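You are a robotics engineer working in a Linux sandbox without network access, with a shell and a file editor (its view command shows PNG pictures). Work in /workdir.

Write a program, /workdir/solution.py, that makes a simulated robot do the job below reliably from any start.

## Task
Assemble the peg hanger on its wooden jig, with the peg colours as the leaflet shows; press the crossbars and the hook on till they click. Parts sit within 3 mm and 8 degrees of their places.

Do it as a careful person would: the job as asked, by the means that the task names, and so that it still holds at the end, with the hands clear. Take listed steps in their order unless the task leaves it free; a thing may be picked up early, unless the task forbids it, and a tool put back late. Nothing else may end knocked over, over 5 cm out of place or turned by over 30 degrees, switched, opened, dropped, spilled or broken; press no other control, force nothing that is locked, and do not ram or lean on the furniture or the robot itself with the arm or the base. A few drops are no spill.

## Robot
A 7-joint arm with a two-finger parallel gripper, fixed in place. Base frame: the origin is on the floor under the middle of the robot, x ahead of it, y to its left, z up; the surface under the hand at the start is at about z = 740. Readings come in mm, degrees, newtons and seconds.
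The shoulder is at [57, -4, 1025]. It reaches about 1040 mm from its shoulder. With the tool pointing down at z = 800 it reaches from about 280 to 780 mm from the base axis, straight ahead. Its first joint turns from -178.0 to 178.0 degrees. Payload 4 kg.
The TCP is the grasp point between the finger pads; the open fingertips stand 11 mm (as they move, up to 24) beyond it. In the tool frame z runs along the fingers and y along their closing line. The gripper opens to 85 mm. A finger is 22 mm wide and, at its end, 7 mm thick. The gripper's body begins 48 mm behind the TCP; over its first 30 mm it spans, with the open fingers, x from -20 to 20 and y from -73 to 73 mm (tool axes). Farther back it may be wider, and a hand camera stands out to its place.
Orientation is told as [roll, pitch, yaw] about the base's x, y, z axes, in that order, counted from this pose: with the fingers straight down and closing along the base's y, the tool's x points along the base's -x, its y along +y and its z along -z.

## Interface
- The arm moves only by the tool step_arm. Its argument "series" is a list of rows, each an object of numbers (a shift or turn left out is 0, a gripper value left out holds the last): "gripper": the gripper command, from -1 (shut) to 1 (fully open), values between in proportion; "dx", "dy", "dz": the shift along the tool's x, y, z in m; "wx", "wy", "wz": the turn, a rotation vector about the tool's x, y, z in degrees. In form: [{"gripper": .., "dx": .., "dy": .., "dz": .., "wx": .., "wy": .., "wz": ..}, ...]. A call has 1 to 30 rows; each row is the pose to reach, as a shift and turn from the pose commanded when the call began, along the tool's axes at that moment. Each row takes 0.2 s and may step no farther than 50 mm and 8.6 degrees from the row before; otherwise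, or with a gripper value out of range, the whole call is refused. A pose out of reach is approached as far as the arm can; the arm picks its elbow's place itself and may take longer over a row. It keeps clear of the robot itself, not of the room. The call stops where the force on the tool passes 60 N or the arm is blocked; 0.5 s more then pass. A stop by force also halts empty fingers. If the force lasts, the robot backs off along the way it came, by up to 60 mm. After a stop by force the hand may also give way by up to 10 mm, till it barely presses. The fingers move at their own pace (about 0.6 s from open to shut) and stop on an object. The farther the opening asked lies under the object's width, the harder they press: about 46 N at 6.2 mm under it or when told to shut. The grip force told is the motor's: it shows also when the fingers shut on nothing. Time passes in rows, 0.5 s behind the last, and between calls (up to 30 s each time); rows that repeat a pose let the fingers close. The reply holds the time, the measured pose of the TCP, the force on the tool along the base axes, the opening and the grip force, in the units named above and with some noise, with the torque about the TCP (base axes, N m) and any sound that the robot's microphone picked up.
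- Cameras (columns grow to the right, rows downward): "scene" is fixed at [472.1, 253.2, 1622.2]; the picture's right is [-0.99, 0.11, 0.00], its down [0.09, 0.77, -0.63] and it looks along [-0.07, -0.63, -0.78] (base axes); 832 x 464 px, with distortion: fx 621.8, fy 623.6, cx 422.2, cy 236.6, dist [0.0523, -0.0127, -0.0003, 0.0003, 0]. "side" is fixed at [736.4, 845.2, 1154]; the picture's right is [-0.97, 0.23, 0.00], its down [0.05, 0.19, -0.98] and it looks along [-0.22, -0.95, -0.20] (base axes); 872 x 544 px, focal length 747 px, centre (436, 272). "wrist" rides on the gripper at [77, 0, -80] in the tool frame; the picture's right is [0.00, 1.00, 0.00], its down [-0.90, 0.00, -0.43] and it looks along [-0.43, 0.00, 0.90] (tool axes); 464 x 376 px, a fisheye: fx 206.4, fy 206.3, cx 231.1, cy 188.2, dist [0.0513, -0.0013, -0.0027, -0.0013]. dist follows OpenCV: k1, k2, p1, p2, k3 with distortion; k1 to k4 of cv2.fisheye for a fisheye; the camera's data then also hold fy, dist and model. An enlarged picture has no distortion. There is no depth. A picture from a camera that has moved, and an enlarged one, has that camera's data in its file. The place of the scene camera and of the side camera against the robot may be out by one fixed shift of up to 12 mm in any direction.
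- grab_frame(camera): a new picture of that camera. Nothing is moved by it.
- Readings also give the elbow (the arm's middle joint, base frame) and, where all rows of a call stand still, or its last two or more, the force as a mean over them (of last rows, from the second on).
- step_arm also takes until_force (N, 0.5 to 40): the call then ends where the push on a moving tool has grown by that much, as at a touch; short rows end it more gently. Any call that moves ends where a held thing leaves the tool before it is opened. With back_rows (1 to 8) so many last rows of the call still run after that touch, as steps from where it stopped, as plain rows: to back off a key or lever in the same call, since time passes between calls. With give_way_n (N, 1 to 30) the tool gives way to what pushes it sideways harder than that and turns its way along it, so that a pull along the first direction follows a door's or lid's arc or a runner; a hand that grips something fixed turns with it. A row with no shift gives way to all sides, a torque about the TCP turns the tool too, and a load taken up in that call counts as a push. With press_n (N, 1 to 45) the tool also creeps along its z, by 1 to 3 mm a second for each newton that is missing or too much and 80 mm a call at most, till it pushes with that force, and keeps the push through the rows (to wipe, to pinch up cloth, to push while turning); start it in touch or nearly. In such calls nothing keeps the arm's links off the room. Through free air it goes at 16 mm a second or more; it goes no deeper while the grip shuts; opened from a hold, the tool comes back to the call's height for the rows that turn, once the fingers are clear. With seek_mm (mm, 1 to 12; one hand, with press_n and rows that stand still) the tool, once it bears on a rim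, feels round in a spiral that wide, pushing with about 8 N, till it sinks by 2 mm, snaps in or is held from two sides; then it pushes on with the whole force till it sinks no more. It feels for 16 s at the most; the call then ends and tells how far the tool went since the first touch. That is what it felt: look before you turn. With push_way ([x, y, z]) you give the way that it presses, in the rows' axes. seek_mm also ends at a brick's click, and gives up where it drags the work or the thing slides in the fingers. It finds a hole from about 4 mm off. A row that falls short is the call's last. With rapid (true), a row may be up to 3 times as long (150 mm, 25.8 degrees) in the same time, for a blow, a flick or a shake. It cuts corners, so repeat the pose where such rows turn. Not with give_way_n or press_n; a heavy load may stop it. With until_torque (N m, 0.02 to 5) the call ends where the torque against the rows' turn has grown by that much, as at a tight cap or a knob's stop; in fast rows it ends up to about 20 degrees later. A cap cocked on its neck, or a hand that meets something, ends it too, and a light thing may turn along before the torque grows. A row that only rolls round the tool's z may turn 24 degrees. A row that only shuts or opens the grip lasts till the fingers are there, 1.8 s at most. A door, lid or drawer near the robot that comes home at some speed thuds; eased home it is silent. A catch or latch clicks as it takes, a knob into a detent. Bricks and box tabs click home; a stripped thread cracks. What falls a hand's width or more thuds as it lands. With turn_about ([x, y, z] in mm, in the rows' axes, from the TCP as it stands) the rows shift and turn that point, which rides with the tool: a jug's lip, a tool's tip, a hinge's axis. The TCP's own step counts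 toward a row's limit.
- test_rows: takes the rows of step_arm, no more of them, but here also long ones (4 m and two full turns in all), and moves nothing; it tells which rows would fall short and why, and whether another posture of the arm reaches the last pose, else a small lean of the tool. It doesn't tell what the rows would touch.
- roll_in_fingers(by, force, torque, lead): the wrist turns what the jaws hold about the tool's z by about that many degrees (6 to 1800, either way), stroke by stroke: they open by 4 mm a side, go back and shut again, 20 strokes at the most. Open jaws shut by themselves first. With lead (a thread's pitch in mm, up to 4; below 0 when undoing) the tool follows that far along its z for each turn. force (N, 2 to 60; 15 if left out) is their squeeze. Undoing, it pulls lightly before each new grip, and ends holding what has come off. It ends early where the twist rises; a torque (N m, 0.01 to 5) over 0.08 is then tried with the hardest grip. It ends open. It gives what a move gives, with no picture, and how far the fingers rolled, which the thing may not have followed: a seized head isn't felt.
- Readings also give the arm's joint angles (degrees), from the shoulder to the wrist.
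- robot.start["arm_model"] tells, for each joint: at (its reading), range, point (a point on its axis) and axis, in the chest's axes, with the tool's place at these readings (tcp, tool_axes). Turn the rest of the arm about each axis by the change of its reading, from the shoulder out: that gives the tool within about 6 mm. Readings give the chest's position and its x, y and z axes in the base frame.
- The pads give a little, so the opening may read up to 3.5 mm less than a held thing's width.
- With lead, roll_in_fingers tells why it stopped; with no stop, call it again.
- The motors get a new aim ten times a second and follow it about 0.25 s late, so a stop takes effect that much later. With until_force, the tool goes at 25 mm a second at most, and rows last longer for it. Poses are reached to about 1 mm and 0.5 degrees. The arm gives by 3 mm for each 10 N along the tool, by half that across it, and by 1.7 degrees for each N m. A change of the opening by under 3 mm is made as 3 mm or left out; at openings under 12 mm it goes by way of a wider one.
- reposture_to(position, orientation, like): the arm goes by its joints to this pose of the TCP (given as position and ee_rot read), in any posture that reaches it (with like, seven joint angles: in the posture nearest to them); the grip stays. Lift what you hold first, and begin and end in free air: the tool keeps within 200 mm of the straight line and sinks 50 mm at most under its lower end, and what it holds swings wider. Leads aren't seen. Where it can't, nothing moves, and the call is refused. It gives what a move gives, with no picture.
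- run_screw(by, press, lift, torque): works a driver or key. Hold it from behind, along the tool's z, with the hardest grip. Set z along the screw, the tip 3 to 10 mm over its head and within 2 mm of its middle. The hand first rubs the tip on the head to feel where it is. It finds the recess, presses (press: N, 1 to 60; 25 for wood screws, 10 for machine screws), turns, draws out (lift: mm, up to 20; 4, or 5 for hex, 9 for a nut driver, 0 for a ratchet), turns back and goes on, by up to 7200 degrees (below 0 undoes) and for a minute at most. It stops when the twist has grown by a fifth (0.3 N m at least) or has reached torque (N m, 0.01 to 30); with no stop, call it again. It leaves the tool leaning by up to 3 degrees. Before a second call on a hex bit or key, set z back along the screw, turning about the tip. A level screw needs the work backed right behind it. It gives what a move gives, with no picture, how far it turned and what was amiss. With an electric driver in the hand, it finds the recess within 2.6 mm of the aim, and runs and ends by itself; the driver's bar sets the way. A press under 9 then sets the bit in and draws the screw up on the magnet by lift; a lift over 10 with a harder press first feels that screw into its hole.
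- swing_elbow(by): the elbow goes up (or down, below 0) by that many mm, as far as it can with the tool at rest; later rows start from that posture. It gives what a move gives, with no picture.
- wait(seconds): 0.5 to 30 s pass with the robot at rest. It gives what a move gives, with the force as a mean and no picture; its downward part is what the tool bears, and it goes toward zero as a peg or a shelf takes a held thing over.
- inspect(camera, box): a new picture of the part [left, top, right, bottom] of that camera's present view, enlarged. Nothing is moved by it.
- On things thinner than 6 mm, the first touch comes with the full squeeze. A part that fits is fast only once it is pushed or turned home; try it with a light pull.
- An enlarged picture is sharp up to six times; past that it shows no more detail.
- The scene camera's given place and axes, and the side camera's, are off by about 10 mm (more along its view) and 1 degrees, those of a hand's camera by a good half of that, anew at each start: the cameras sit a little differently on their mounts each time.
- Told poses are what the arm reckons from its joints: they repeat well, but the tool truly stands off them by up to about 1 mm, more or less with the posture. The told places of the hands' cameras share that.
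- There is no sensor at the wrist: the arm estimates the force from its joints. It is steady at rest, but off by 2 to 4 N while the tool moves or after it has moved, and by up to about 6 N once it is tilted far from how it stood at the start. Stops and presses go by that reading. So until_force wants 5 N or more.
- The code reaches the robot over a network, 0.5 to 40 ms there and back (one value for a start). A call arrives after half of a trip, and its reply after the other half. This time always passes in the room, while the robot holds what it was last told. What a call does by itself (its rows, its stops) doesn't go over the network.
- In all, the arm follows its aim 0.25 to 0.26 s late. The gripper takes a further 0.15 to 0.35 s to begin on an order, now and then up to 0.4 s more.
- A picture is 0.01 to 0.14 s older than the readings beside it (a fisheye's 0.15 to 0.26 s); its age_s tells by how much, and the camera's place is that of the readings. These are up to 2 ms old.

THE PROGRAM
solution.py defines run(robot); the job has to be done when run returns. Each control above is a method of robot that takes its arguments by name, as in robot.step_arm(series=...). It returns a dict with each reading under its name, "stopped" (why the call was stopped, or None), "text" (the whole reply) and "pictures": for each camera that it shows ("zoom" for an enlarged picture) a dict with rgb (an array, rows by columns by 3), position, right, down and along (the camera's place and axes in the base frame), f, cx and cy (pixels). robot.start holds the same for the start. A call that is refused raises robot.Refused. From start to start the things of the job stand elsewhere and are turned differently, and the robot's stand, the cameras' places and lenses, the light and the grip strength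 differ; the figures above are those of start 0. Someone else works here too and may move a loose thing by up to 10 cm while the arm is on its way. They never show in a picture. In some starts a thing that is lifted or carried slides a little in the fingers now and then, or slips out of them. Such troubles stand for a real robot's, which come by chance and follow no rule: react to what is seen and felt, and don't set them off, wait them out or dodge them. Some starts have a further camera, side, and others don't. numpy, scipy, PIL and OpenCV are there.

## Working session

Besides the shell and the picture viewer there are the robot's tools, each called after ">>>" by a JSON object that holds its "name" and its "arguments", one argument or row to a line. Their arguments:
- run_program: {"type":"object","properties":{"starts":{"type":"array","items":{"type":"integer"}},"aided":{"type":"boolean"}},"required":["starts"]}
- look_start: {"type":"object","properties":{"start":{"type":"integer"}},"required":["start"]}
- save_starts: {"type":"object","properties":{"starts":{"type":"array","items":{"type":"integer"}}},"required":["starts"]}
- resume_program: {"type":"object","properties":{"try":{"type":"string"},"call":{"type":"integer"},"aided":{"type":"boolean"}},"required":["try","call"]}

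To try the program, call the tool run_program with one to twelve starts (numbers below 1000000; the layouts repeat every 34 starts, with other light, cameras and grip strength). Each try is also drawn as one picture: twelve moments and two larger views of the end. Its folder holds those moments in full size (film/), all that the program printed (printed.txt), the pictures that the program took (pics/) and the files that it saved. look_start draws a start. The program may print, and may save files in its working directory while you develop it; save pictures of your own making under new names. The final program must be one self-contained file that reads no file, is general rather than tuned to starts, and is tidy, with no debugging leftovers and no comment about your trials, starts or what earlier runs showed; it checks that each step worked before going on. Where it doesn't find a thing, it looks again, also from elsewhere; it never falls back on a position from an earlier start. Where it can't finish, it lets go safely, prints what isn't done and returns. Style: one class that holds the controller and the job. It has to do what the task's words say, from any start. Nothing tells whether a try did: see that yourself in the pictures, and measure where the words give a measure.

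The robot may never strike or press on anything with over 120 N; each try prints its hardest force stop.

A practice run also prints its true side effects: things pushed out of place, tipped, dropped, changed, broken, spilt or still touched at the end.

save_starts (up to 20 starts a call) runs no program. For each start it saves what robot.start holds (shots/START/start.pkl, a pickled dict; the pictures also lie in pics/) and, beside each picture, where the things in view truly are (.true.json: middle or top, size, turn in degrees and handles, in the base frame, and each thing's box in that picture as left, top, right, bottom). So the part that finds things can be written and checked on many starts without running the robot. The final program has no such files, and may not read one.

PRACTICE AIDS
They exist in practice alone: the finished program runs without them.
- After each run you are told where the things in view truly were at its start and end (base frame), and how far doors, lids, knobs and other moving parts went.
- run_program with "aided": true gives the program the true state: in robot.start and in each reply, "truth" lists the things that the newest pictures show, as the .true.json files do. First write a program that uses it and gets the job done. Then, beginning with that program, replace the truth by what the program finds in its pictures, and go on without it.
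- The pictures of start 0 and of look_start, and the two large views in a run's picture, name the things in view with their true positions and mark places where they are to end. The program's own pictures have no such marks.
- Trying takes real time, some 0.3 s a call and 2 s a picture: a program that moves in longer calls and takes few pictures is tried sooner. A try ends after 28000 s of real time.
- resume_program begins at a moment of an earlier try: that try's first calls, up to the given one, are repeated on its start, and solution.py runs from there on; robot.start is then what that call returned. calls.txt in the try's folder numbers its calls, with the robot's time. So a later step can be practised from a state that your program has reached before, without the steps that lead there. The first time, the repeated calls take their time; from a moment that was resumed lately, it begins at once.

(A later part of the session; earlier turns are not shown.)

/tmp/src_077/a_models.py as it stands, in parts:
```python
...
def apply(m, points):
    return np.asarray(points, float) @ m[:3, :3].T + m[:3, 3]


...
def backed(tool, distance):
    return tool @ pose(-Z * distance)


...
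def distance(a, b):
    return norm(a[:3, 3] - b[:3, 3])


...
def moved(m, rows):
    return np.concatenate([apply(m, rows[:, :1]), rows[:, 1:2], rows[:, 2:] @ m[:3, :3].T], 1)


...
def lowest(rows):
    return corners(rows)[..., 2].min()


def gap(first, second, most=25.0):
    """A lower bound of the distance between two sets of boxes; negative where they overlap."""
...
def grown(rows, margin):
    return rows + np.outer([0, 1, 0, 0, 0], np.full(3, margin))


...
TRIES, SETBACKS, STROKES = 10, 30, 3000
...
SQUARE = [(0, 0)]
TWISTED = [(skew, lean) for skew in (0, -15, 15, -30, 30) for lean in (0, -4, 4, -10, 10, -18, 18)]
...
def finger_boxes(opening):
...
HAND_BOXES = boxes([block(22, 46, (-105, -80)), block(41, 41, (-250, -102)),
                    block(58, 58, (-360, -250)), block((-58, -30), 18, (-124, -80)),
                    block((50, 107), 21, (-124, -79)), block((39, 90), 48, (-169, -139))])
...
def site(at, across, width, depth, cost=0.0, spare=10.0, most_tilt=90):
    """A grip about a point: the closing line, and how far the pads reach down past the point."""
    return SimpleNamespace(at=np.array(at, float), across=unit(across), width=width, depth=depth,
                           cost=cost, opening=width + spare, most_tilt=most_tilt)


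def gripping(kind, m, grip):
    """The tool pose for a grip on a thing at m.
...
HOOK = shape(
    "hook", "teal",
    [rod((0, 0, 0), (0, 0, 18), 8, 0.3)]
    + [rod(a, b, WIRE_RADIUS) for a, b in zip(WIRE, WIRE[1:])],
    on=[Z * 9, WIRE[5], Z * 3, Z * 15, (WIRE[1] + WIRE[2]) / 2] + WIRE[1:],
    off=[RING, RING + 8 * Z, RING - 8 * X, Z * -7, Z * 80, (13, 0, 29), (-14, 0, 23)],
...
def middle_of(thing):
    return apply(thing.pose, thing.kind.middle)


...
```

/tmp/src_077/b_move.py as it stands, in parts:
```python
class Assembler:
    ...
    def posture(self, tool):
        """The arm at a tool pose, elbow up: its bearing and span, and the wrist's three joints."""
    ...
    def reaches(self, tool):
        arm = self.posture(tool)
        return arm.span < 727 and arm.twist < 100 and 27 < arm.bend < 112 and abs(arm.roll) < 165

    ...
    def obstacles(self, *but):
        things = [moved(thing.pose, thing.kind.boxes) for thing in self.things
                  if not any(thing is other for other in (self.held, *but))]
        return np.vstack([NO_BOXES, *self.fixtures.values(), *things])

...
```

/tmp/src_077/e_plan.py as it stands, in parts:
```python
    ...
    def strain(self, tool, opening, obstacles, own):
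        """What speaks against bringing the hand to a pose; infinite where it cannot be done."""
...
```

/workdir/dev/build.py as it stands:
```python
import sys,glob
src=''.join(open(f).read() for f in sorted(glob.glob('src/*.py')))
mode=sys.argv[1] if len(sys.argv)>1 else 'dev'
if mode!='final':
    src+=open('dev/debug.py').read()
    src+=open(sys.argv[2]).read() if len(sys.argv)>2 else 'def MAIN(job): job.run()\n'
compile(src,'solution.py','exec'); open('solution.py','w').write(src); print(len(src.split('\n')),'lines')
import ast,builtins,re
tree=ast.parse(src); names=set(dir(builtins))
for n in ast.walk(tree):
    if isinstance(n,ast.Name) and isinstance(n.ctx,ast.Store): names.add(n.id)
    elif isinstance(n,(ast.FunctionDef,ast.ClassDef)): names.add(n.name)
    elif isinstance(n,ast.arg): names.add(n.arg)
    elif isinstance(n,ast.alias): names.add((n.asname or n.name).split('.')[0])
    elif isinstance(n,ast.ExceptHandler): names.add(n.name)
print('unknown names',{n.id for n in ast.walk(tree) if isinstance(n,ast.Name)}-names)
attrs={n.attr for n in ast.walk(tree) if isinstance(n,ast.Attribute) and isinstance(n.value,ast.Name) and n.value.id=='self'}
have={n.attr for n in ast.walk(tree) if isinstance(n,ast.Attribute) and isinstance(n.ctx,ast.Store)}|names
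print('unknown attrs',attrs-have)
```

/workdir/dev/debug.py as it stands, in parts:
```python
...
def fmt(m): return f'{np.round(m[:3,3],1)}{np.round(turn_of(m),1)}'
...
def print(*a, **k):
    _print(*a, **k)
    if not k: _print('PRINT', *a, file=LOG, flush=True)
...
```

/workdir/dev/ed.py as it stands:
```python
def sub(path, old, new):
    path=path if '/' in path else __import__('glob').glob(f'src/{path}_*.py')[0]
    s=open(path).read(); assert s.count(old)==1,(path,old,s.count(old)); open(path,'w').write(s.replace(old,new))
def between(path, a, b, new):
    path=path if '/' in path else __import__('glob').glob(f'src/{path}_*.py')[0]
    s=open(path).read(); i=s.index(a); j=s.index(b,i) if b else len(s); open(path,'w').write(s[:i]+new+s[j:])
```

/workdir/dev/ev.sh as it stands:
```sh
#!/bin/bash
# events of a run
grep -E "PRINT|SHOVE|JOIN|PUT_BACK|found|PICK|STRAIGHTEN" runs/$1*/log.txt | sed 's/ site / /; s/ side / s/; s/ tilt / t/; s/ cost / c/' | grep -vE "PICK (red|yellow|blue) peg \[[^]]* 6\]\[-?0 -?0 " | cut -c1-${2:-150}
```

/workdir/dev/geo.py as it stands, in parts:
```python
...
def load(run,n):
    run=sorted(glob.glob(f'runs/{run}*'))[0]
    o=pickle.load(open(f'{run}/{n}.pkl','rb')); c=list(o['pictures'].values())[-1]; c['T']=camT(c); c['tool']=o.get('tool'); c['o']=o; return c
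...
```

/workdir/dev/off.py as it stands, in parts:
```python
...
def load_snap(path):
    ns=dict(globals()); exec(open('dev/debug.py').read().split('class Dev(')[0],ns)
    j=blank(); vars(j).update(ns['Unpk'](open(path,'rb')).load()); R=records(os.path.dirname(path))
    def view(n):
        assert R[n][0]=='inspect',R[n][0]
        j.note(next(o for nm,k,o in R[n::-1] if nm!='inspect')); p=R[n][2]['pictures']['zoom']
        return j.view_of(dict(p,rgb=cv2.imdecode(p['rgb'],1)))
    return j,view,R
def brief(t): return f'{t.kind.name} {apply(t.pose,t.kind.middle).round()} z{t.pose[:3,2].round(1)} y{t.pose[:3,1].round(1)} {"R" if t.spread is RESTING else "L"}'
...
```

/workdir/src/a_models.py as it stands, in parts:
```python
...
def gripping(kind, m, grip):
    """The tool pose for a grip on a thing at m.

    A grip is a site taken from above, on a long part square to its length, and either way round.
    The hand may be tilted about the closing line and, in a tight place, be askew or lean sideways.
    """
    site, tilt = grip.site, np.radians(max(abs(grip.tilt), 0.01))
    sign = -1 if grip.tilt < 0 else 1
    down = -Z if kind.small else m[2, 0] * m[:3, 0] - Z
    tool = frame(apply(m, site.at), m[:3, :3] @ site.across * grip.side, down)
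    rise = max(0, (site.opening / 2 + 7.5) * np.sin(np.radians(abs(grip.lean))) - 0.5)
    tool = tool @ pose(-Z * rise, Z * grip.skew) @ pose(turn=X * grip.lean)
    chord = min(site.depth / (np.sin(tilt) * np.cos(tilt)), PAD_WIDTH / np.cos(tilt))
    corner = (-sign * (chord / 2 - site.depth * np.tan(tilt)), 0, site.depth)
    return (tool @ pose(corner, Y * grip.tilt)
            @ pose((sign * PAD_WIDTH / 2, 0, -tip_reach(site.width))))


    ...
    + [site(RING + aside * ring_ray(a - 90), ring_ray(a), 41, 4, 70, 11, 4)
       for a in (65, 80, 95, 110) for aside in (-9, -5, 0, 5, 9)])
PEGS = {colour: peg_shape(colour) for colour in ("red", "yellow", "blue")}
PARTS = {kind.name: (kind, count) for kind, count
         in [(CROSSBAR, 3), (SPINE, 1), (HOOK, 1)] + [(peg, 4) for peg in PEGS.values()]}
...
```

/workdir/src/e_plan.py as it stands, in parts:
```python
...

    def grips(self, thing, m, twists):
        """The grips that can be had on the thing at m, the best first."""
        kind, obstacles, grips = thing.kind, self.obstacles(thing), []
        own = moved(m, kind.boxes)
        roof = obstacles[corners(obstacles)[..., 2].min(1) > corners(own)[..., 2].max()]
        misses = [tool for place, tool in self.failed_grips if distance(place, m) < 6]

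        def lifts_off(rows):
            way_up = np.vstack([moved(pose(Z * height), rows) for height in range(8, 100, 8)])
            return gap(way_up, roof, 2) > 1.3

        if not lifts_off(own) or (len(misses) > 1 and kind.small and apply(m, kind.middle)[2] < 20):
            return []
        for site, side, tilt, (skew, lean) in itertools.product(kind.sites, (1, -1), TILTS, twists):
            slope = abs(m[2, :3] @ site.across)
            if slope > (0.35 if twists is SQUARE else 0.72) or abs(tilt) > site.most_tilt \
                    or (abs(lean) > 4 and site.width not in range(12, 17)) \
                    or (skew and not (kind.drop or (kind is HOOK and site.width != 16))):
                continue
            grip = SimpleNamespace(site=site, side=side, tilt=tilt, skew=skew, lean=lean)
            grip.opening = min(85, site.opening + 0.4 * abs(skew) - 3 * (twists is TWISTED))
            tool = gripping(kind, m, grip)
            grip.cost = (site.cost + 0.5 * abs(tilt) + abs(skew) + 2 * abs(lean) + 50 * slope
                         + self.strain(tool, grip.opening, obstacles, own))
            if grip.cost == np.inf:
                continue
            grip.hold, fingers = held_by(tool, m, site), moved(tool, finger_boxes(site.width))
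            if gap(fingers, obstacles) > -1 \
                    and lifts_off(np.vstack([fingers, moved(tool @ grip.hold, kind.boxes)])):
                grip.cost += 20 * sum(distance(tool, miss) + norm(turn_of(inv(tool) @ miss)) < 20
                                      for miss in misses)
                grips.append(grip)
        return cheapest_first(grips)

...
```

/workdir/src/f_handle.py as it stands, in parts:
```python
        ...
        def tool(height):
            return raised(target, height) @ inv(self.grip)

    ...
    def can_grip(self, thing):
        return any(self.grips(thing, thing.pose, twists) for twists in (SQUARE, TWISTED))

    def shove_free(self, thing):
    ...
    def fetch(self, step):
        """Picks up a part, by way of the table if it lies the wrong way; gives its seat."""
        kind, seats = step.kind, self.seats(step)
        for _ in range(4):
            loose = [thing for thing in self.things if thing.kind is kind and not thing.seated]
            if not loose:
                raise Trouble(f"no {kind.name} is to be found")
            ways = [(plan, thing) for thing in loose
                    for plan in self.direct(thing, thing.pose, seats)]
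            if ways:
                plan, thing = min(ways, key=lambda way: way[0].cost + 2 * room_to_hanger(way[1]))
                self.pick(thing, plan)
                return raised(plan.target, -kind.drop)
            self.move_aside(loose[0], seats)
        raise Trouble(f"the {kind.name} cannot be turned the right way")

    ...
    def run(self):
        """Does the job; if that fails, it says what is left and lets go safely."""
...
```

View /workdir/runs/079_start503/film.png

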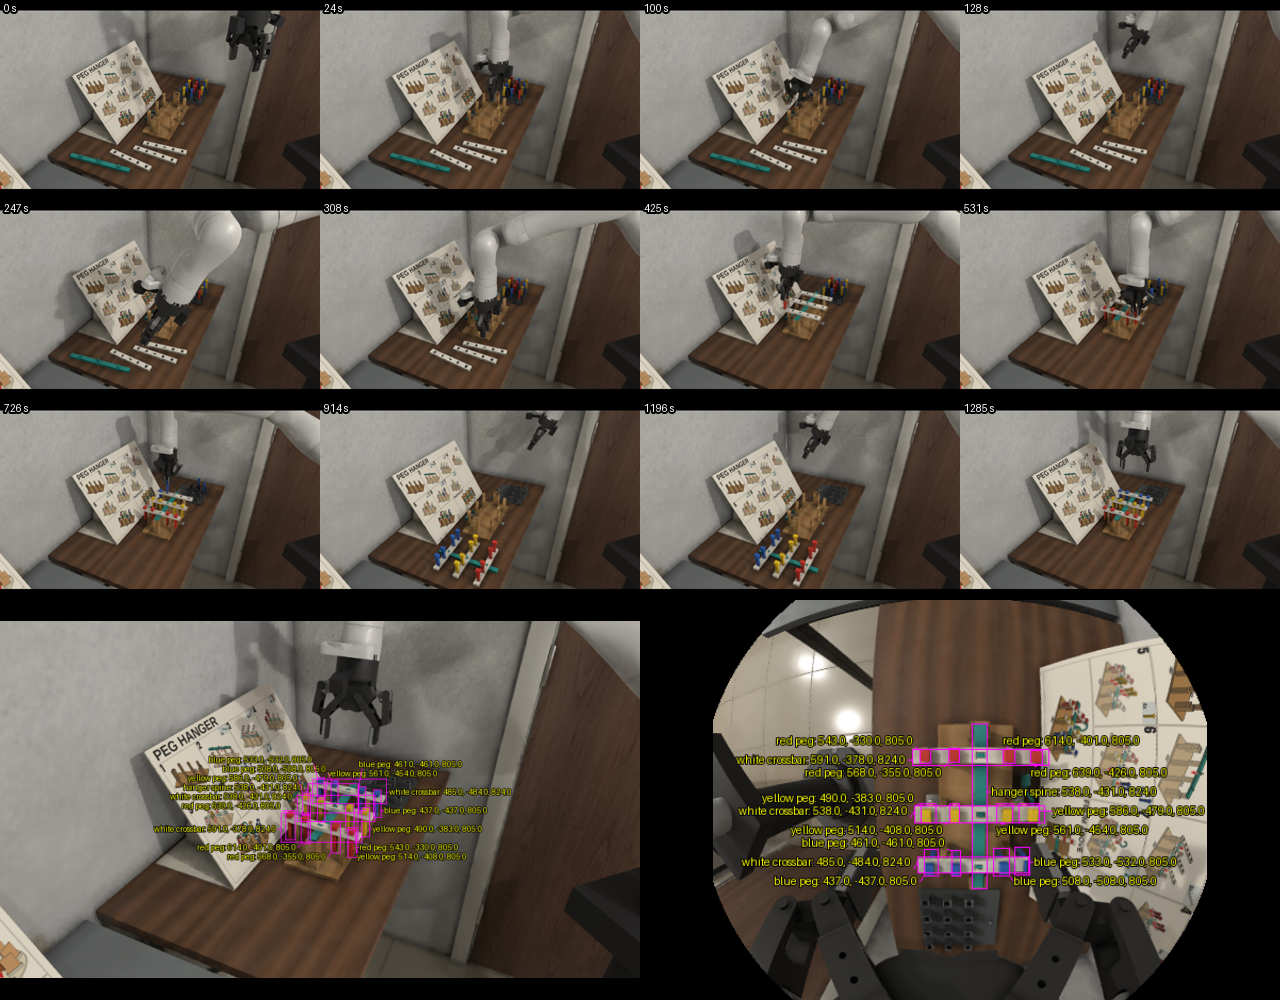

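```bash
cd /workdir && ls dev; cat > dev/m_hook0.py <<'E'
def MAIN(job):
    global SETBACKS
    class Enough(BaseException): pass
    def do(step): raise Enough()
    job.do = do
    try: job.run()
    except Enough:
        for t in job.things:
            if t.kind is HOOK: print('hook at', fmt(t.pose))
E
python dev/build.py dev dev/m_hook0.py; cat dev/off.py | head -60
```

```text
base.py
build.py
cal0.py
cal1.py
cal2.py
debug.py
ed.py
ev.py
ev.sh
gauges.py
geo.py
he0.npy
lookup.py
m_aim.py
m_bars.py
m_carry.py
m_drops.py
m_first.py
m_full.py
m_hanger.py
m_hook.py
m_on.py
m_scatter.py
m_seek.py
m_surv.py
m_survey.py
m_until.py
meas.py
meas2.py
mksnap.py
mont.py
off.py
resume.py
sheet.py
show.py
snap210_272.pkl
t_27.py
t_drop.py
t_find.py
t_fit.py
t_held.py
t_held2.py
t_held3.py
t_holes.py
t_hook.py
t_hookhold.py
t_ik.py
t_layouts.py
t_leaf.py
t_one.py
t_ortho.py
t_ov.py
t_parts.py
t_plan.py
t_rake.py
t_refit.py
t_review.py
t_rims.py
t_scene.py
t_see.py
why.py
2033 lines
unknown names set()
unknown attrs set()
import sys,pickle,glob,time,json,os
exec(compile(''.join(open(f).read() for f in sorted(glob.glob('src/*.py'))),'src','exec'))
np.set_printoptions(suppress=True,linewidth=200,precision=2)
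sys.path.insert(0,'dev'); from geo import tile
def job_of(run):
    s=int(run.split('start')[1])%34
    j=Assembler(SimpleNamespace(start=pickle.load(open(f'shots/{s}/start.pkl','rb'))))
    j.origin,j.mount,j.shoulder,V,j.tool=pickle.load(open(f'{run}/survey.pkl','rb'))
    for v in V: v.rgb=v.rgb.astype(np.float32)
    j.fixtures['jig']=JIG_BOXES
    return j,V
def overlay(j,kind,m,v,screens=NO_BOXES,im=None):
    if im is None: im=v.rgb[:,:,::-1].clip(0,255).astype(np.uint8).copy()
    p,s,n=j.outline(kind,m,v,screens)
    if len(s):
        o,g=j.edges(v,kind.colour,s,n,3)
        for (x,y),gg in zip(s,g&(abs(o)<1.5)): cv2.circle(im,(int(round(x)),int(round(y))),0 if gg else 1,(0,255,0) if gg else (255,0,255),-1)
    return im
def records(run):
    out=[]
    with open(f'{run}/rec.pkl','rb') as f:
        while True:
            try: out.append(pickle.load(f))
            except EOFError: return out
def toolpose(t):
    m=pose(t['position']); m[:3,:3]=Rotation.from_euler('xyz',t['ee_rot'],degrees=True).as_matrix(); return m@TOOL_DOWN
def fits_of(run):
    out={}
    with open(glob.glob(f'runs/{run}*')[0]+'/fits.pkl','rb') as f:
        while True:
            try: n,name,guess,v,bal,spread,screens,reach,axes,mount=pickle.load(f)
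            except EOFError: return out
            v=SimpleNamespace(**v); v.rgb=cv2.imdecode(v.rgb,1)*bal
            out[n]=SimpleNamespace(name=name,guess=guess,view=v,spread=spread,screens=screens,reach=reach,axes=axes,mount=mount)
def blank():
    return Assembler(SimpleNamespace(start=pickle.load(open('shots/0/start.pkl','rb'))))
def replay(run):
    """job with the run's world, and a function giving the view of an inspect call"""
    d=glob.glob(f'runs/{run}*')[0]; W=pickle.load(open(d+'/world.pkl','rb')); j=blank(); j.origin,j.mount,j.shoulder=W[5:]
    j.table,j.leaflet,j.rack,j.fixtures,T=W[:5]; j.things=[new_thing(PARTS[n][0],m,RESTING) for n,m in T]; R=records(d)
    first=next(o for n,k,o in R if n=='inspect'); j.balance=white_balance(cv2.imdecode(first['pictures']['zoom']['rgb'],1).astype(np.float32))
    def view(n):
        assert R[n][0]=='inspect',R[n][0]
        j.note(next(o for nm,k,o in R[n::-1] if nm!='inspect')); p=R[n][2]['pictures']['zoom']
        return j.view_of(dict(p,rgb=cv2.imdecode(p['rgb'],1)))
    return j,view,R
def load_snap(path):
    ns=dict(globals()); exec(open('dev/debug.py').read().split('class Dev(')[0],ns)
    j=blank(); vars(j).update(ns['Unpk'](open(path,'rb')).load()); R=records(os.path.dirname(path))
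    def view(n):
        assert R[n][0]=='inspect',R[n][0]
        j.note(next(o for nm,k,o in R[n::-1] if nm!='inspect')); p=R[n][2]['pictures']['zoom']
        return j.view_of(dict(p,rgb=cv2.imdecode(p['rgb'],1)))
    return j,view,R
def brief(t): return f'{t.kind.name} {apply(t.pose,t.kind.middle).round()} z{t.pose[:3,2].round(1)} y{t.pose[:3,1].round(1)} {"R" if t.spread is RESTING else "L"}'
class Fake:
    """replays a run's recorded replies"""
    class Refused(Exception): pass
    def __init__(s,run):
        s.R=records(run); s.i=0; s.start=s.dec(s.R[0][2])
```

>>> {"name": "run_program", "arguments": {
  "starts": [503]
}}

```text
start 503: the program ran to its end; ended at 414 s after 143 calls; force stops 0; side effects: none; picture: runs/081_start503/film.png
truly, at the start (base frame, mm): hanger spine middle [854.0, -280.0, 754.0], turned -39.0 degrees; red peg middle [343.0, -555.0, 779.0], turned -135.0 degrees; red peg middle [343.0, -498.0, 779.0], turned -135.0 degrees; red peg middle [315.0, -640.0, 779.0], turned -135.0 degrees; red peg middle [315.0, -583.0, 779.0], turned -135.0 degrees; yellow peg middle [258.0, -583.0, 779.0], turned -135.0 degrees; yellow peg middle [400.0, -555.0, 779.0], turned -135.0 degrees; yellow peg middle [315.0, -527.0, 779.0], turned -135.0 degrees; yellow peg middle [343.0, -612.0, 779.0], turned -135.0 degrees; blue peg middle [371.0, -583.0, 779.0], turned -135.0 degrees; blue peg middle [287.0, -555.0, 779.0], turned -135.0 degrees; blue peg middle [371.0, -527.0, 779.0], turned -135.0 degrees; blue peg middle [287.0, -612.0, 779.0], turned -135.0 degrees; white crossbar middle [614.0, -268.0, 744.0], turned 52.0 degrees; white crossbar middle [660.0, -249.0, 744.0], turned -135.0 degrees; white crossbar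 middle [750.0, -257.0, 744.0], turned -140.0 degrees
truly, at the end (base frame, mm): hanger spine middle [854.0, -280.0, 754.0], turned -39.0 degrees; red peg middle [343.0, -555.0, 779.0], turned -135.0 degrees; red peg middle [343.0, -498.0, 779.0], turned -135.0 degrees; red peg middle [315.0, -640.0, 779.0], turned -135.0 degrees; red peg middle [315.0, -583.0, 779.0], turned -135.0 degrees; yellow peg middle [258.0, -583.0, 779.0], turned -135.0 degrees; yellow peg middle [665.0, -202.0, 773.0], turned -135.0 degrees; yellow peg middle [315.0, -527.0, 779.0], turned -135.0 degrees; yellow peg middle [343.0, -612.0, 779.0], turned -135.0 degrees; blue peg middle [371.0, -583.0, 779.0], turned -135.0 degrees; blue peg middle [287.0, -555.0, 779.0], turned -135.0 degrees; blue peg middle [371.0, -527.0, 779.0], turned -135.0 degrees; blue peg middle [287.0, -612.0, 779.0], turned -135.0 degrees; white crossbar middle [614.0, -268.0, 744.0], turned 52.0 degrees; white crossbar middle [660.0, -249.0, 744.0], turned -135.0 degrees; white crossbar middle [750.0, -257.0, 744.0], turned -140.0 degrees
the fingers have missed the hook
the fingers have missed the hook
hook at [332.5 36.2 9.5][-95 0 -0]
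calls 143 cpu 191 clock 413.7
```

```bash
cd /workdir && bash dev/ev.sh 081_start503 200 | grep -v "found cross\|found spine"; grep -n -A14 "PICK hook" runs/081_start503/log.txt | cut -c1-190
```

```text
#37   found hook [46.9 -76.5 9.5][-70.3 -76.8 70.4]
#39 PICK hook [46.9 -76.5 9.5][-70.3 -76.8 70.4] [0 -2 10] w 16 s1 t10 0 18 c132 -> [256.1 91.9 9.5][-72.9 72.9 -66.8]
PRINT the fingers have missed the hook
#64   found hook [45.5 -75.7 9.5][-69.8 -77.5 71]
#64 PICK yellow peg [-184.7 10.1 5.9][0 0 0.1] [0 0 62] w 12 s-1 t0 0 0 c22 -> [0 0 0][0 0 0]
#71 SHOVE hook rake [10 -80 6] [-1 -0.1 -0.1] [-37.8 -79 80.8] psi 0 lean 12 [92 0 0] -> [86 -79 3]
#92   SHOVED to [37 -70 9] [-1 -0.1 0]
#97 PICK hook [73.2 -67.6 8.3][-53.2 -77.3 59.3] [15 0 56] w 11 s-1 t-10 30 -4 c152 -> [332.1 36.1 9.5][-95 -0 -0]
PRINT the fingers have missed the hook
#129   found hook [73.5 -86.2 9.5][-70.3 -76.8 70.4]
#129 PICK hook [73.5 -86.2 9.5][-70.3 -76.8 70.4] [0 0 67] w 11 s-1 t-10 -15 -4 c146 -> [332.1 36.1 9.5][-95 -0 -0]
PRINT hook at [332.5 36.2 9.5][-95 0 -0]
PRINT calls 143 cpu 191 clock 413.7
88:#39 PICK hook [46.9 -76.5 9.5][-70.3 -76.8 70.4] site [0 -2 10] w 16 side 1 tilt 10 0 18 cost 132 -> [256.1 91.9 9.5][-72.9 72.9 -66.8]
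89-#40  step18 g21 [48.2 -47.4 103] psi 5 lean 20 err [0.2 0.6 0.4] 0.1 F [1 0 0] op 20.3  
90-#41  fit63 hook v1 sup 0.84 [46.7 -76.2 9.5][-70.3 -76.8 70.4] d [-0.2 0.2 0] [0 0 0]
91-#42  step3  [46.1 -51.1 94.1] psi 5 lean 20 err [-0.3 -0.1 0.8] 0.1 F [1 0 0] op 20.3  
92-#43  step18 uf [37.6 -70 36.9] psi 5 lean 20 err [0 0 -0.2] 0.1 F [1 0 2] op 20.3  
93-#44  step3 g0 [38 -70.6 38.7] psi 5 lean 21 err [0.4 -0.6 1.6] 0.3 F [0 1 3] op 0.0  
94-#45  step3 g21 [37.9 -70.4 36.3] psi 5 lean 21 err [0.3 -0.4 -0.8] 0.3 F [1 2 1] op 20.6  
95-PRINT the fingers have missed the hook
96-#46  step8  [38.1 -70.6 96.6] psi 5 lean 21 err [0.2 -0.2 0.3] 0.0 F [0 0 -1] op 20.6  
97-#46 REVIEW
98-#46 SURVEY
99-#47  step18 g85 [329.8 96.6 224.8] psi 90 lean 25 err [-0.2 0.6 -0.1] 0.2 F [1 0 -1] op 84.7  
100-#49  step7 g85 [356 -50.4 224.7] psi 90 lean 25 err [0.4 0 -0.2] 0.2 F [-1 1 0] op 84.7  
101-#51  step7 g85 [199.8 -34 224.8] psi 90 lean 25 err [-0.2 -0 -0.1] 0.3 F [0 1 0] op 84.7  
102-#53  step7 g85 [130.3 106 224.4] psi 90 lean 25 err [0.3 0 -0.5] 0.2 F [1 1 1] op 84.7  
--
202:#97 PICK hook [73.2 -67.6 8.3][-53.2 -77.3 59.3] site [15 0 56] w 11 side -1 tilt -10 30 -4 cost 152 -> [332.1 36.1 9.5][-95 -0 -0]
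203-#98  step10 g28 [33.2 -53 105] psi 169 lean 11 err [-0.8 0.5 -0.2] 0.2 F [0 2 2] op 28.0  
204-#99  fit127 hook v1 sup 0.82 [73.6 -67.9 8.3][-52.4 -77.2 58.8] d [0.4 -0.2 0.2] [0.8 0.4 -0.2]
205-#100  step3  [32.5 -53.5 96.1] psi 168 lean 11 err [-0.2 0.6 0.1] 0.4 F [0 1 2] op 28.0  
206-#101  step23 uf [21.4 -56.1 35.9] psi 168 lean 11 err [1.5 0.3 7.7] 0.3 F [0 0 3] op 28.0 stopped in row 22: the force on the tool chan ["stopped in row 22: the force on the tool changed
207-#102  step3  [21.7 -56.2 36.7] psi 168 lean 11 err [0.1 -0.1 -0.3] 0.3 F [1 0 2] op 28.0  
208-#103  step3 g0 [23.1 -56.4 37.3] psi 168 lean 11 err [1.5 -0.3 0.4] 0.3 F [2 2 3] op 0.0  
209-#104  step3 g28 [21.8 -56.4 36.3] psi 168 lean 11 err [0.2 -0.3 -0.6] 0.2 F [1 1 2] op 28.0  
210-PRINT the fingers have missed the hook
211-#105  step8  [22.3 -56.9 96.2] psi 168 lean 11 err [0.5 -0.5 -0.1] 0.1 F [1 1 0] op 28.0  
212-#105 REVIEW
213-#105 SURVEY
214-#106  step19 g85 [330.2 96.7 224.2] psi 90 lean 25 err [0.2 0.7 -0.7] 0.1 F [0 1 0] op 85.0  
215-#108  step7 g85 [355.5 -50.5 224.1] psi 90 lean 25 err [0 -0.1 -0.8] 0.2 F [0 1 -1] op 85.0  
216-#110  step7 g85 [200 -34.1 225.2] psi 90 lean 25 err [0 -0.1 0.3] 0.1 F [0 1 -1] op 85.0  
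--
310:#129 PICK hook [73.5 -86.2 9.5][-70.3 -76.8 70.4] site [0 0 67] w 11 side -1 tilt -10 -15 -4 cost 146 -> [332.1 36.1 9.5][-95 -0 -0]
311-#131  step30 g22 [-3.4 -83.3 96.4] psi -70 lean 11 err [0 -0.9 0.4] 0.1 F [0 1 0] op 21.7  
312-#132  fit207 hook v1 sup 0.65 [74.2 -85.7 9.5][-70.1 -77.1 70.7] d [0.6 0.3 -0] [0 -0 0.4]
313-#133  step3  [-1.5 -84.2 86.2] psi -69 lean 11 err [0 -0.4 -0] 0.2 F [-1 2 1] op 21.7  
314-#134  step20 uf [6.3 -92.5 26.9] psi -69 lean 11 err [-0.2 0.2 3.8] 0.2 F [-1 1 6] op 21.7  
315-#135  step3  [6.5 -92.3 27.8] psi -69 lean 11 err [0.5 -0.2 0.2] 0.2 F [-1 0 -1] op 21.7  
316-#136  step3 g0 [5.9 -92.6 29.3] psi -70 lean 11 err [-0.2 -0.4 1.6] 0.1 F [1 -2 2] op 7.7  
317-#137  step7  [6 -92.6 67.6] psi -70 lean 11 err [-0.1 -0.4 -0.1] 0.2 F [1 1 -2] op 7.3  
318-#137 SET_DOWN
319-#139  step45  [331.5 104.7 69.6] psi 180 lean 10 err [-0.2 -0.5 0.3] 0.2 F [1 1 1] op 7.3  
320-#140  step18 uf [332.1 105.2 30] psi 180 lean 10 err [0.4 -0 4.8] 0.2 F [0 1 2] op 7.3 stopped in row 18: the force on the tool chan ["stopped in row 18: the force on the tool changed by
321-#141  step2  [332.1 105.2 30] psi 180 lean 10 err [0 0 0.3] 0.0 F [0 1 2] op 7.3  
322-#142  step3 g16 [332.1 105.2 30] psi 180 lean 10 err [0 0 0.3] 0.0 F [0 1 2] op 16.1  
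323-#143  step8  [343.2 110.8 99] psi 180 lean 10 err [0.3 -0.2 0.1] 0.0 F [1 0 2] op 16.1  
324-PRINT hook at [332.5 36.2 9.5][-95 0 -0]
```

```bash
cd /workdir && cat /tmp/showc.py; python /tmp/showc.py 081_start503 3 41 99 132; ls runs/081_start503 | head -30; grep -h "found hook" runs/0[4-7]*/log.txt | head -0; for s in $(seq 0 33); do f=$(ls -d runs/0[4-7]*_start* | awk -F'start' -v s=$s '$2%34==s' | while read d; do test -f $d/log.txt && grep -m1 -H "found hook" $d/log.txt; done | tail -1); echo "$s $f" | cut -c1-120; done
```

```text
exec(open('dev/off.py').read())
d=glob.glob(f'runs/{sys.argv[1]}*')[0]; R=records(d); cols=int(sys.argv[2]); ims=[]
for n in map(int,sys.argv[3:]):
    while R[n][0]!='inspect': n+=1
    im=cv2.imdecode(R[n][2]['pictures']['zoom']['rgb'],1)[:,:,::-1]; s=1500/cols/max(im.shape[:2])
    im=cv2.resize(im,None,fx=s,fy=s); cv2.putText(im,str(n),(5,22),0,0.8,(0,255,255),2); ims.append(im)
tile(ims,cols)
calls.txt
film
film.png
fit122.jpg
fit123.jpg
fit127.jpg
fit207.jpg
fit63.jpg
fits.pkl
log.txt
pics
printed.txt
rec.pkl
snap105.pkl
snap129.pkl
snap39.pkl
snap46.pkl
snap64.pkl
solution.py
world.pkl
0 runs/064_start408/log.txt:#36   found hook [-349.8 -161.7 9.5][-84.4 51.4 -47.1]
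1 runs/061_start443/log.txt:#37   found hook [-115.4 77.7 9.5][-88.3 41.1 -37.6]
2 runs/075_start410/log.txt:#37   found hook [-134 28.2 9.5][-16.1 -124.9 114.4]
3 runs/075_start411/log.txt:#37   found hook [-133.7 48.5 9.5][-16.3 -124.8 114.3]
4 runs/075_start412/log.txt:#43   found hook [-50.4 -101.2 8.6][-82.7 20.6 -17.6]
5 runs/076_start413/log.txt:#37   found hook [-123.5 91.6 9.5][-87.1 44.6 -40.9]
6 runs/075_start414/log.txt:#43   found hook [-361.3 -4.7 9.5][-20.5 111.1 -101.4]
7 runs/075_start415/log.txt:#37   found hook [-17.4 93.3 9.5][-91.9 -28.1 25.8]
8 runs/075_start416/log.txt:#37   found hook [-377.5 -164.7 9.5][-32.6 114.5 -104.9]
9 runs/075_start417/log.txt:#37   found hook [-403.5 16.7 9.5][-38.1 110.4 -101.2]
10 runs/076_start418/log.txt:#43   found hook [-340.9 -1.4 8.8][-39 102.6 -103.3]
11 runs/076_start419/log.txt:#43   found hook [-364.7 7.8 9.5][-95 0.6 -0.6]
12 runs/076_start420/log.txt:#37   found hook [-247.2 -49.1 15.5][-86.2 -47 43]
13 runs/076_start421/log.txt:#39   found hook [-70.3 80 9.5][-85.9 -47.9 43.9]
14 runs/076_start422/log.txt:#40   found hook [8.9 -81.4 9.5][-71.3 75.4 -69.1]
15 runs/076_start423/log.txt:#37   found hook [-85.1 91.8 9.5][-90.7 -32.9 30.2]
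16 runs/076_start424/log.txt:#37   found hook [-334.4 -58.8 9.5][-92.2 -26.7 24.5]
17 runs/068_start459/log.txt:#43   found hook [-33.9 101.9 8.1][-7.3 -118 131]
18 runs/068_start460/log.txt:#37   found hook [-243.8 -104.2 9.5][-64.1 -85.2 78]
19 runs/059_start427/log.txt:#33   found hook [-61.6 82.6 9.5][-83.5 53.6 -49.1]
20 runs/060_start428/log.txt:#37   found hook [-314.4 -6.1 15.5][-62.1 87.5 -80.2]
21 runs/071_start463/log.txt:#37   found hook [-22.5 78.6 9.5][-94.9 -4.6 4.2]
22 runs/060_start430/log.txt:#37   found hook [-265.6 -131.6 9.5][-7.8 129.1 -118.3]
23 runs/071_start465/log.txt:#37   found hook [-140.3 -36.9 9.5][-15.2 125.3 -114.9]
24 runs/060_start432/log.txt:#37   found hook [-64.9 138.4 9.5][-60 89.9 -82.4]
25 runs/060_start433/log.txt:#37   found hook [-185.3 131.8 9.5][-90 -35.7 32.8]
26 runs/064_start400/log.txt:#39   found hook [-112.9 154.4 9.5][-7 129.6 -118.7]
27 runs/060_start435/log.txt:#37   found hook [46.3 -76.7 9.5][-70.3 -76.8 70.4]
28 runs/067_start402/log.txt:#31   found hook [163.5 115.5 9.5][-85.2 -49.6 45.5]
29 runs/064_start403/log.txt:#37   found hook [-250.6 -236.8 9.5][-95 -3.1 2.9]
30 runs/064_start404/log.txt:#37   found hook [-8.8 104.2 9.5][-82.3 56.2 -51.5]
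31 runs/064_start405/log.txt:#37   found hook [-183.8 115.1 9.5][-94.7 8.3 -7.6]
32 runs/065_start406/log.txt:#43   found hook [-226.9 -47.5 9.5][-48.4 -101.8 93.3]
33 runs/066_start407/log.txt:#37   found hook [193.1 44.6 9.5][-92.4 25.9 -23.8]
```

View /workdir/v/a.png

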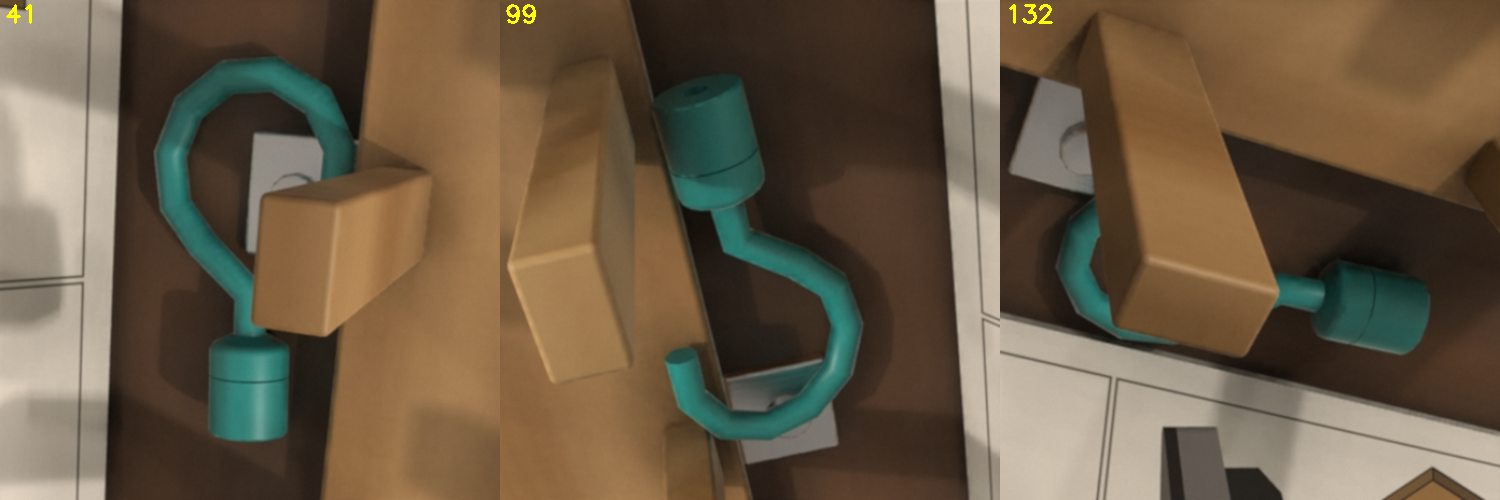

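```bash
cd /workdir && python - <<'E'
exec(open('dev/ed.py').read())
sub('a','''    rise = max(0, (site.opening / 2 + 7.5) * np.sin(np.radians(abs(grip.lean))) - 0.5)
''','''    room = max(0.5, tool[2, 3] - site.depth - (kind.points @ m[2, :3] + m[2, 3]).min() - 1)
    rise = max(0, (site.opening / 2 + 7.5) * np.sin(np.radians(abs(grip.lean))) - room)
''')
sub('a','''       for a in (65, 80, 95, 110) for aside in (-9, -5, 0, 5, 9)])
''','''       for a in (65, 80, 95, 110) for aside in (-9, -5, 0, 5, 9)]
    + [site((x, 0, 36), Z, 72, 5.2, 45 + abs(x), 11, 10) for x in (0, -3, 3)])
''')
sub('e','''    def grips(self, thing, m, twists):
''','''    def misses_at(self, m):
        return [tool for place, tool in self.failed_grips if distance(place, m) < 6]

    def eludes(self, thing):
        """Whether a small thing that lies low has been missed more than once where it is."""
        return thing.kind.small and middle_of(thing)[2] < 20 and len(self.misses_at(thing.pose)) > 1

    def grips(self, thing, m, twists):
''')
sub('e','''        misses = [tool for place, tool in self.failed_grips if distance(place, m) < 6]

        def lifts_off''','''
        def lifts_off''')
sub('e','''        if not lifts_off(own) or (len(misses) > 1 and kind.small and apply(m, kind.middle)[2] < 20):
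''','''        if not lifts_off(own):
''')
sub('e','''for miss in misses)''','''for miss in self.misses_at(m))''')
sub('e','''(kind is HOOK and site.width != 16)''','''(kind is HOOK and site.width not in (16, 72))''')
sub('f','''        return any(self.grips(thing, thing.pose, twists) for twists in (SQUARE, TWISTED))
''','''        return not self.eludes(thing) and any(self.grips(thing, thing.pose, twists)
                                              for twists in (SQUARE, TWISTED))
''')
sub('f','''            ways = [(plan, thing) for thing in loose
''','''            ways = [(plan, thing) for thing in loose if not self.eludes(thing)
''')
E
awk 'length>100' src/*.py
cat > /tmp/t27.py <<'E'
exec(open('dev/off.py').read())
for sn in sys.argv[1:]:
    j,view,R=load_snap(sn); h=next(t for t in j.things if t.kind.name=='hook'); h.kind=HOOK
    print(sn,brief(h))
    for tw in (SQUARE,TWISTED):
        t=time.time(); G=j.grips(h,h.pose,tw); print(len(G),round(time.time()-t,1))
        for g in G[:5]: print('  ',g.site.at.round(1),g.site.width,g.site.depth,g.side,g.tilt,g.skew,g.lean,round(g.cost))
E
python /tmp/t27.py runs/081_start503/snap39.pkl runs/081_start503/snap129.pkl
```

```text
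runs/081_start503/snap39.pkl hook [11 -80 6] z[-1 -0.1 -0.1] y[0.1 0 -1] R
0 0.6
0 10.1
runs/081_start503/snap129.pkl hook [38 -89 6] z[-1 -0.1 -0.1] y[0.1 0 -1] R
3 0.6
   [-4 0 66.6] 11 3.4 -1 -10 0 0 69
   [-4 0 66.6] 11 3.4 -1 -4 0 0 75
   [-4 0 66.6] 11 2.6 -1 -4 0 0 78
2 8.2
   [0 0 67.1] 11 2.6 -1 -10 -15 -4 87
   [0 0 67.1] 11 2.6 -1 -10 -15 0 91
```

```bash
cd /workdir && cat > /tmp/t27b.py <<'E'
exec(open('dev/off.py').read())
j,view,R=load_snap(sys.argv[1]); h=next(t for t in j.things if t.kind.name=='hook')
own=moved(h.pose,HOOK.boxes)
for site in HOOK.sites[-3:]:
  for side in (1,-1):
    for tilt in (0,4,-4,10,-10):
        g=SimpleNamespace(site=site,side=side,tilt=tilt,skew=0,lean=0); tool=gripping(HOOK,h.pose,g)
        f=finger_boxes(site.opening); hand=np.vstack([f,grown(HAND_BOXES,4)])
        print(site.at,side,tilt,tool[:3,3].round(1),'reach',j.reaches(tool),'low',round(lowest(moved(tool,hand)),1),'own',round(gap(moved(tool,f),own),1),{k:round(gap(moved(tool,hand),v),1) for k,v in j.fixtures.items() if k in('jig','leaflet')},'shut',round(gap(moved(tool,finger_boxes(site.width)),j.obstacles(h)),1), j.strain(tool,site.opening,j.obstacles(h),own))
print(j.leaflet)
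E
python /tmp/t27b.py runs/081_start503/snap39.pkl
```

```text
[0 0 36] 1 0 [11.2 -79.6 16.4] reach True low 5.1 own 5.2 {'leaflet': np.float64(-30.2), 'jig': np.float64(-2.1)} shut -2.1 inf
[0 0 36] 1 4 [11.2 -78.9 17.1] reach True low 5.1 own 5.3 {'leaflet': np.float64(-20.8), 'jig': np.float64(-7.3)} shut -7.3 inf
[0 0 36] 1 -4 [11.3 -80.4 17.1] reach False low 5.1 own 5.3 {'leaflet': np.float64(-38.7), 'jig': np.float64(1.1)} shut 1.3 inf
[0 0 36] 1 10 [11 -77.6 18.1] reach True low 5.0 own 5.3 {'leaflet': np.float64(-6.1), 'jig': np.float64(-15.1)} shut -15.1 inf
[0 0 36] 1 -10 [11.4 -81.7 18.1] reach False low 5.0 own 5.3 {'leaflet': np.float64(-50.9), 'jig': np.float64(4.6)} shut 4.4 inf
[0 0 36] -1 0 [11.2 -79.6 16.4] reach False low 5.1 own 5.2 {'leaflet': np.float64(13.4), 'jig': np.float64(-2.1)} shut -2.1 inf
[0 0 36] -1 4 [11.3 -80.4 17.1] reach False low 5.1 own 5.3 {'leaflet': np.float64(6.5), 'jig': np.float64(1.1)} shut 1.3 inf
[0 0 36] -1 -4 [11.2 -78.9 17.1] reach False low 5.1 own 5.3 {'leaflet': np.float64(15.3), 'jig': np.float64(-7.3)} shut -7.3 inf
[0 0 36] -1 10 [11.4 -81.7 18.1] reach False low 5.0 own 5.3 {'leaflet': np.float64(-4.0), 'jig': np.float64(4.6)} shut 4.4 inf
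[0 0 36] -1 -10 [11 -77.6 18.1] reach False low 5.0 own 5.3 {'leaflet': np.float64(16.6), 'jig': np.float64(-15.1)} shut -15.1 inf
[-3 0 36] 1 0 [11.5 -82.6 16.4] reach False low 5.1 own 5.2 {'leaflet': np.float64(-32.9), 'jig': np.float64(0.9)} shut 0.9 inf
[-3 0 36] 1 4 [11.4 -81.9 17.1] reach True low 5.1 own 5.2 {'leaflet': np.float64(-23.4), 'jig': np.float64(-4.3)} shut -4.3 inf
[-3 0 36] 1 -4 [11.5 -83.4 17.1] reach False low 5.1 own 5.3 {'leaflet': np.float64(-41.3), 'jig': np.float64(4.1)} shut 4.3 inf
[-3 0 36] 1 10 [11.3 -80.6 18.1] reach True low 5.0 own 5.2 {'leaflet': np.float64(-8.8), 'jig': np.float64(-12.2)} shut -12.2 inf
[-3 0 36] 1 -10 [11.7 -84.7 18.1] reach False low 5.0 own 5.3 {'leaflet': np.float64(-53.5), 'jig': np.float64(7.6)} shut 7.4 inf
[-3 0 36] -1 0 [11.5 -82.6 16.4] reach False low 5.1 own 5.2 {'leaflet': np.float64(10.8), 'jig': np.float64(0.9)} shut 0.9 inf
[-3 0 36] -1 4 [11.5 -83.4 17.1] reach False low 5.1 own 5.3 {'leaflet': np.float64(3.8), 'jig': np.float64(4.1)} shut 4.3 inf
[-3 0 36] -1 -4 [11.4 -81.9 17.1] reach False low 5.1 own 5.2 {'leaflet': np.float64(12.7), 'jig': np.float64(-4.3)} shut -4.3 inf
[-3 0 36] -1 10 [11.7 -84.7 18.1] reach False low 5.0 own 5.3 {'leaflet': np.float64(-6.6), 'jig': np.float64(7.6)} shut 7.4 inf
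[-3 0 36] -1 -10 [11.3 -80.6 18.1] reach False low 5.0 own 5.2 {'leaflet': np.float64(14.0), 'jig': np.float64(-12.2)} shut -12.2 inf
[3 0 36] 1 0 [11 -76.7 16.4] reach True low 5.1 own 5.2 {'leaflet': np.float64(-27.6), 'jig': np.float64(-5.1)} shut -5.1 inf
[3 0 36] 1 4 [10.9 -75.9 17.1] reach True low 5.1 own 5.3 {'leaflet': np.float64(-18.2), 'jig': np.float64(-10.3)} shut -10.3 inf
[3 0 36] 1 -4 [11 -77.4 17.1] reach False low 5.1 own 5.2 {'leaflet': np.float64(-36.0), 'jig': np.float64(-1.9)} shut -1.7 inf
[3 0 36] 1 10 [10.8 -74.6 18.1] reach True low 5.1 own 5.3 {'leaflet': np.float64(-3.5), 'jig': np.float64(-15.2)} shut -15.2 inf
[3 0 36] 1 -10 [11.1 -78.7 18.1] reach False low 5.1 own 5.2 {'leaflet': np.float64(-48.2), 'jig': np.float64(1.6)} shut 1.5 inf
[3 0 36] -1 0 [11 -76.7 16.4] reach False low 5.1 own 5.2 {'leaflet': np.float64(16.1), 'jig': np.float64(-5.1)} shut -5.1 inf
[3 0 36] -1 4 [11 -77.4 17.1] reach False low 5.1 own 5.2 {'leaflet': np.float64(9.1), 'jig': np.float64(-1.9)} shut -1.7 inf
[3 0 36] -1 -4 [10.9 -75.9 17.1] reach False low 5.1 own 5.3 {'leaflet': np.float64(17.9), 'jig': np.float64(-10.3)} shut -10.3 inf
[3 0 36] -1 10 [11.1 -78.7 18.1] reach False low 5.1 own 5.2 {'leaflet': np.float64(-1.3), 'jig': np.float64(1.6)} shut 1.5 inf
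[3 0 36] -1 -10 [10.8 -74.6 18.1] reach False low 5.1 own 5.3 {'leaflet': np.float64(19.2), 'jig': np.float64(-15.2)} shut -15.2 inf
[[1 0 -0 20.4]
 [-0 0.9 -0.5 -110]
 [0 0.5 0.9 0]
 [0 0 0 1]]
```

```bash
cd /workdir && cat >> /tmp/t27b.py <<'E'
print(pickle.load(open('shots/27/start.pkl','rb'))['arm_model']['range'])
for tilt in (0,4,-4):
    g=SimpleNamespace(site=HOOK.sites[-2],side=-1,tilt=tilt,skew=0,lean=0); tool=gripping(HOOK,h.pose,g); print([j.posture(m) for m in (tool,backed(tool,70))])
E
python /tmp/t27b.py runs/081_start503/snap39.pkl | tail -4; for r in runs/060_start435 runs/0*_start469 runs/0*_start401; do echo $r; test -f $r/log.txt && bash dev/ev.sh ${r#runs/} 170 | grep -i "hook" | head -8; done
```

```text
[[-175.0, 175.0], [-126.0, 126.0], [-175.0, 175.0], [2.0, 145.0], [-175.0, 175.0], [-117.0, 117.0], [-175.0, 175.0]]
[namespace(bearing=np.float64(-41.49327283635809), span=np.float64(727.330230317042), twist=np.float64(0.0021885243029593406), bend=np.float64(83.322454951822), roll=np.float64(-178.46270733363426)), namespace(bearing=np.float64(-41.493063450481486), span=np.float64(734.5971791136276), twist=np.float64(0.002183355130353242), bend=np.float64(95.39643803524191), roll=np.float64(-178.46245721609645))]
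[namespace(bearing=np.float64(-41.4473830077682), span=np.float64(749.629893905788), twist=np.float64(0.10703329911931893), bend=np.float64(97.12321842481246), roll=np.float64(-178.49885371236354)), namespace(bearing=np.float64(-41.43751506220979), span=np.float64(761.4846881650757), twist=np.float64(0.10802133414185264), bend=np.float64(102.35679526811866), roll=np.float64(-178.49885371236354))]
[namespace(bearing=np.float64(-41.542071142619974), span=np.float64(705.0323747328205), twist=np.float64(0.11536394451289252), bend=np.float64(70.10111553661206), roll=np.float64(-178.37810003311077)), namespace(bearing=np.float64(-41.55293475749538), span=np.float64(707.6765327155397), twist=np.float64(0.11227060109027315), bend=np.float64(76.64258716528423), roll=np.float64(-178.38059096457005))]
runs/060_start435
#37   found hook [46.3 -76.7 9.5][-70.3 -76.8 70.4]
#39 PICK hook [46.3 -76.7 9.5][-70.3 -76.8 70.4] [0 -2 10] w 16 s-1 t0 0 -18 c125 -> [323.1 74.2 9.5][-85.3 -49.3 45.1]
PRINT the fingers have missed the hook
#64   found hook [47 -81.1 9.5][-72.6 -73.5 67.3]
#64 PICK hook [47 -81.1 9.5][-72.6 -73.5 67.3] [0 0 10] w 16 s-1 t4 0 -4 c81 -> [323.1 74.2 9.5][-85.3 -49.3 45.1]
#94   found hook [324.5 76.8 9.5][-85.5 -48.7 44.6]
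#445 PICK hook [324.5 76.8 9.5][-85.5 -48.7 44.6] [0 0 10] w 16 s-1 t0 0 0 c13 -> [283.1 54.2 9.5][-85.3 -49.3 45.1]
#456 PICK hook [283.3 53.8 9.5][-85.3 -49.3 45.2] [0 0 17] w 16 s1 t-42 0 0 c41 -> [251.9 72.1 -0][0 0 120]
runs/070_start469
runs/046_start401
#33   found hook [46.5 -75.9 9.5][-69.9 -77.4 70.9]
#42 SHOVE hook rake [11 -80 6] [-1 -0.1 -0.1] [-37.1 -78.8 81.1] psi 0 lean 12 [92 0 0] -> [89 -81 3]
#68 PICK hook [70.6 -67.4 7.1][-48.7 -78.4 57.2] [15 0 56] w 11 s-1 t20 30 0 c138 -> [314.2 40.9 9.5][-92.6 24.8 -22.7]
PRINT the fingers have missed the hook
#101   found hook [70.5 -71.1 7.6][-50.7 -77.5 54.8]
#101 PICK hook [70.5 -71.1 7.6][-50.7 -77.5 54.8] [15 0 56] w 11 s-1 t-4 30 -4 c141 -> [332.1 36.1 9.5][-95 -0 -0]
PRINT the fingers have missed the hook
#134   found hook [71.6 -75.8 8.3][-55.2 -76.6 55.6]
runs/048_start401
#142   found hook [324.5 26.8 9.5][-94.6 10.6 -9.7]
#248   found hook [324.2 26.9 9.5][-94.6 10.6 -9.7]
#333   found hook [324.5 26.8 9.5][-94.6 10.6 -9.7]
#418   found hook [324.5 26.9 9.5][-94.6 10.5 -9.6]
PRINT Not done: crossbar, red peg, red peg, red peg, red peg, yellow peg, yellow peg, yellow peg, yellow peg, blue peg, blue peg, blue peg, blue peg, hook
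runs/049_start401
#30   found hook [324.3 27 9.5][-94.6 10.5 -9.6]
#81   found hook [324.5 26.9 9.5][-94.6 10.4 -9.6]
#112   found hook [324.4 26.9 9.5][-94.6 10.6 -9.7]
runs/050_start401
#91   found hook [324.6 26.9 9.5][-94.6 10.3 -9.5]
```

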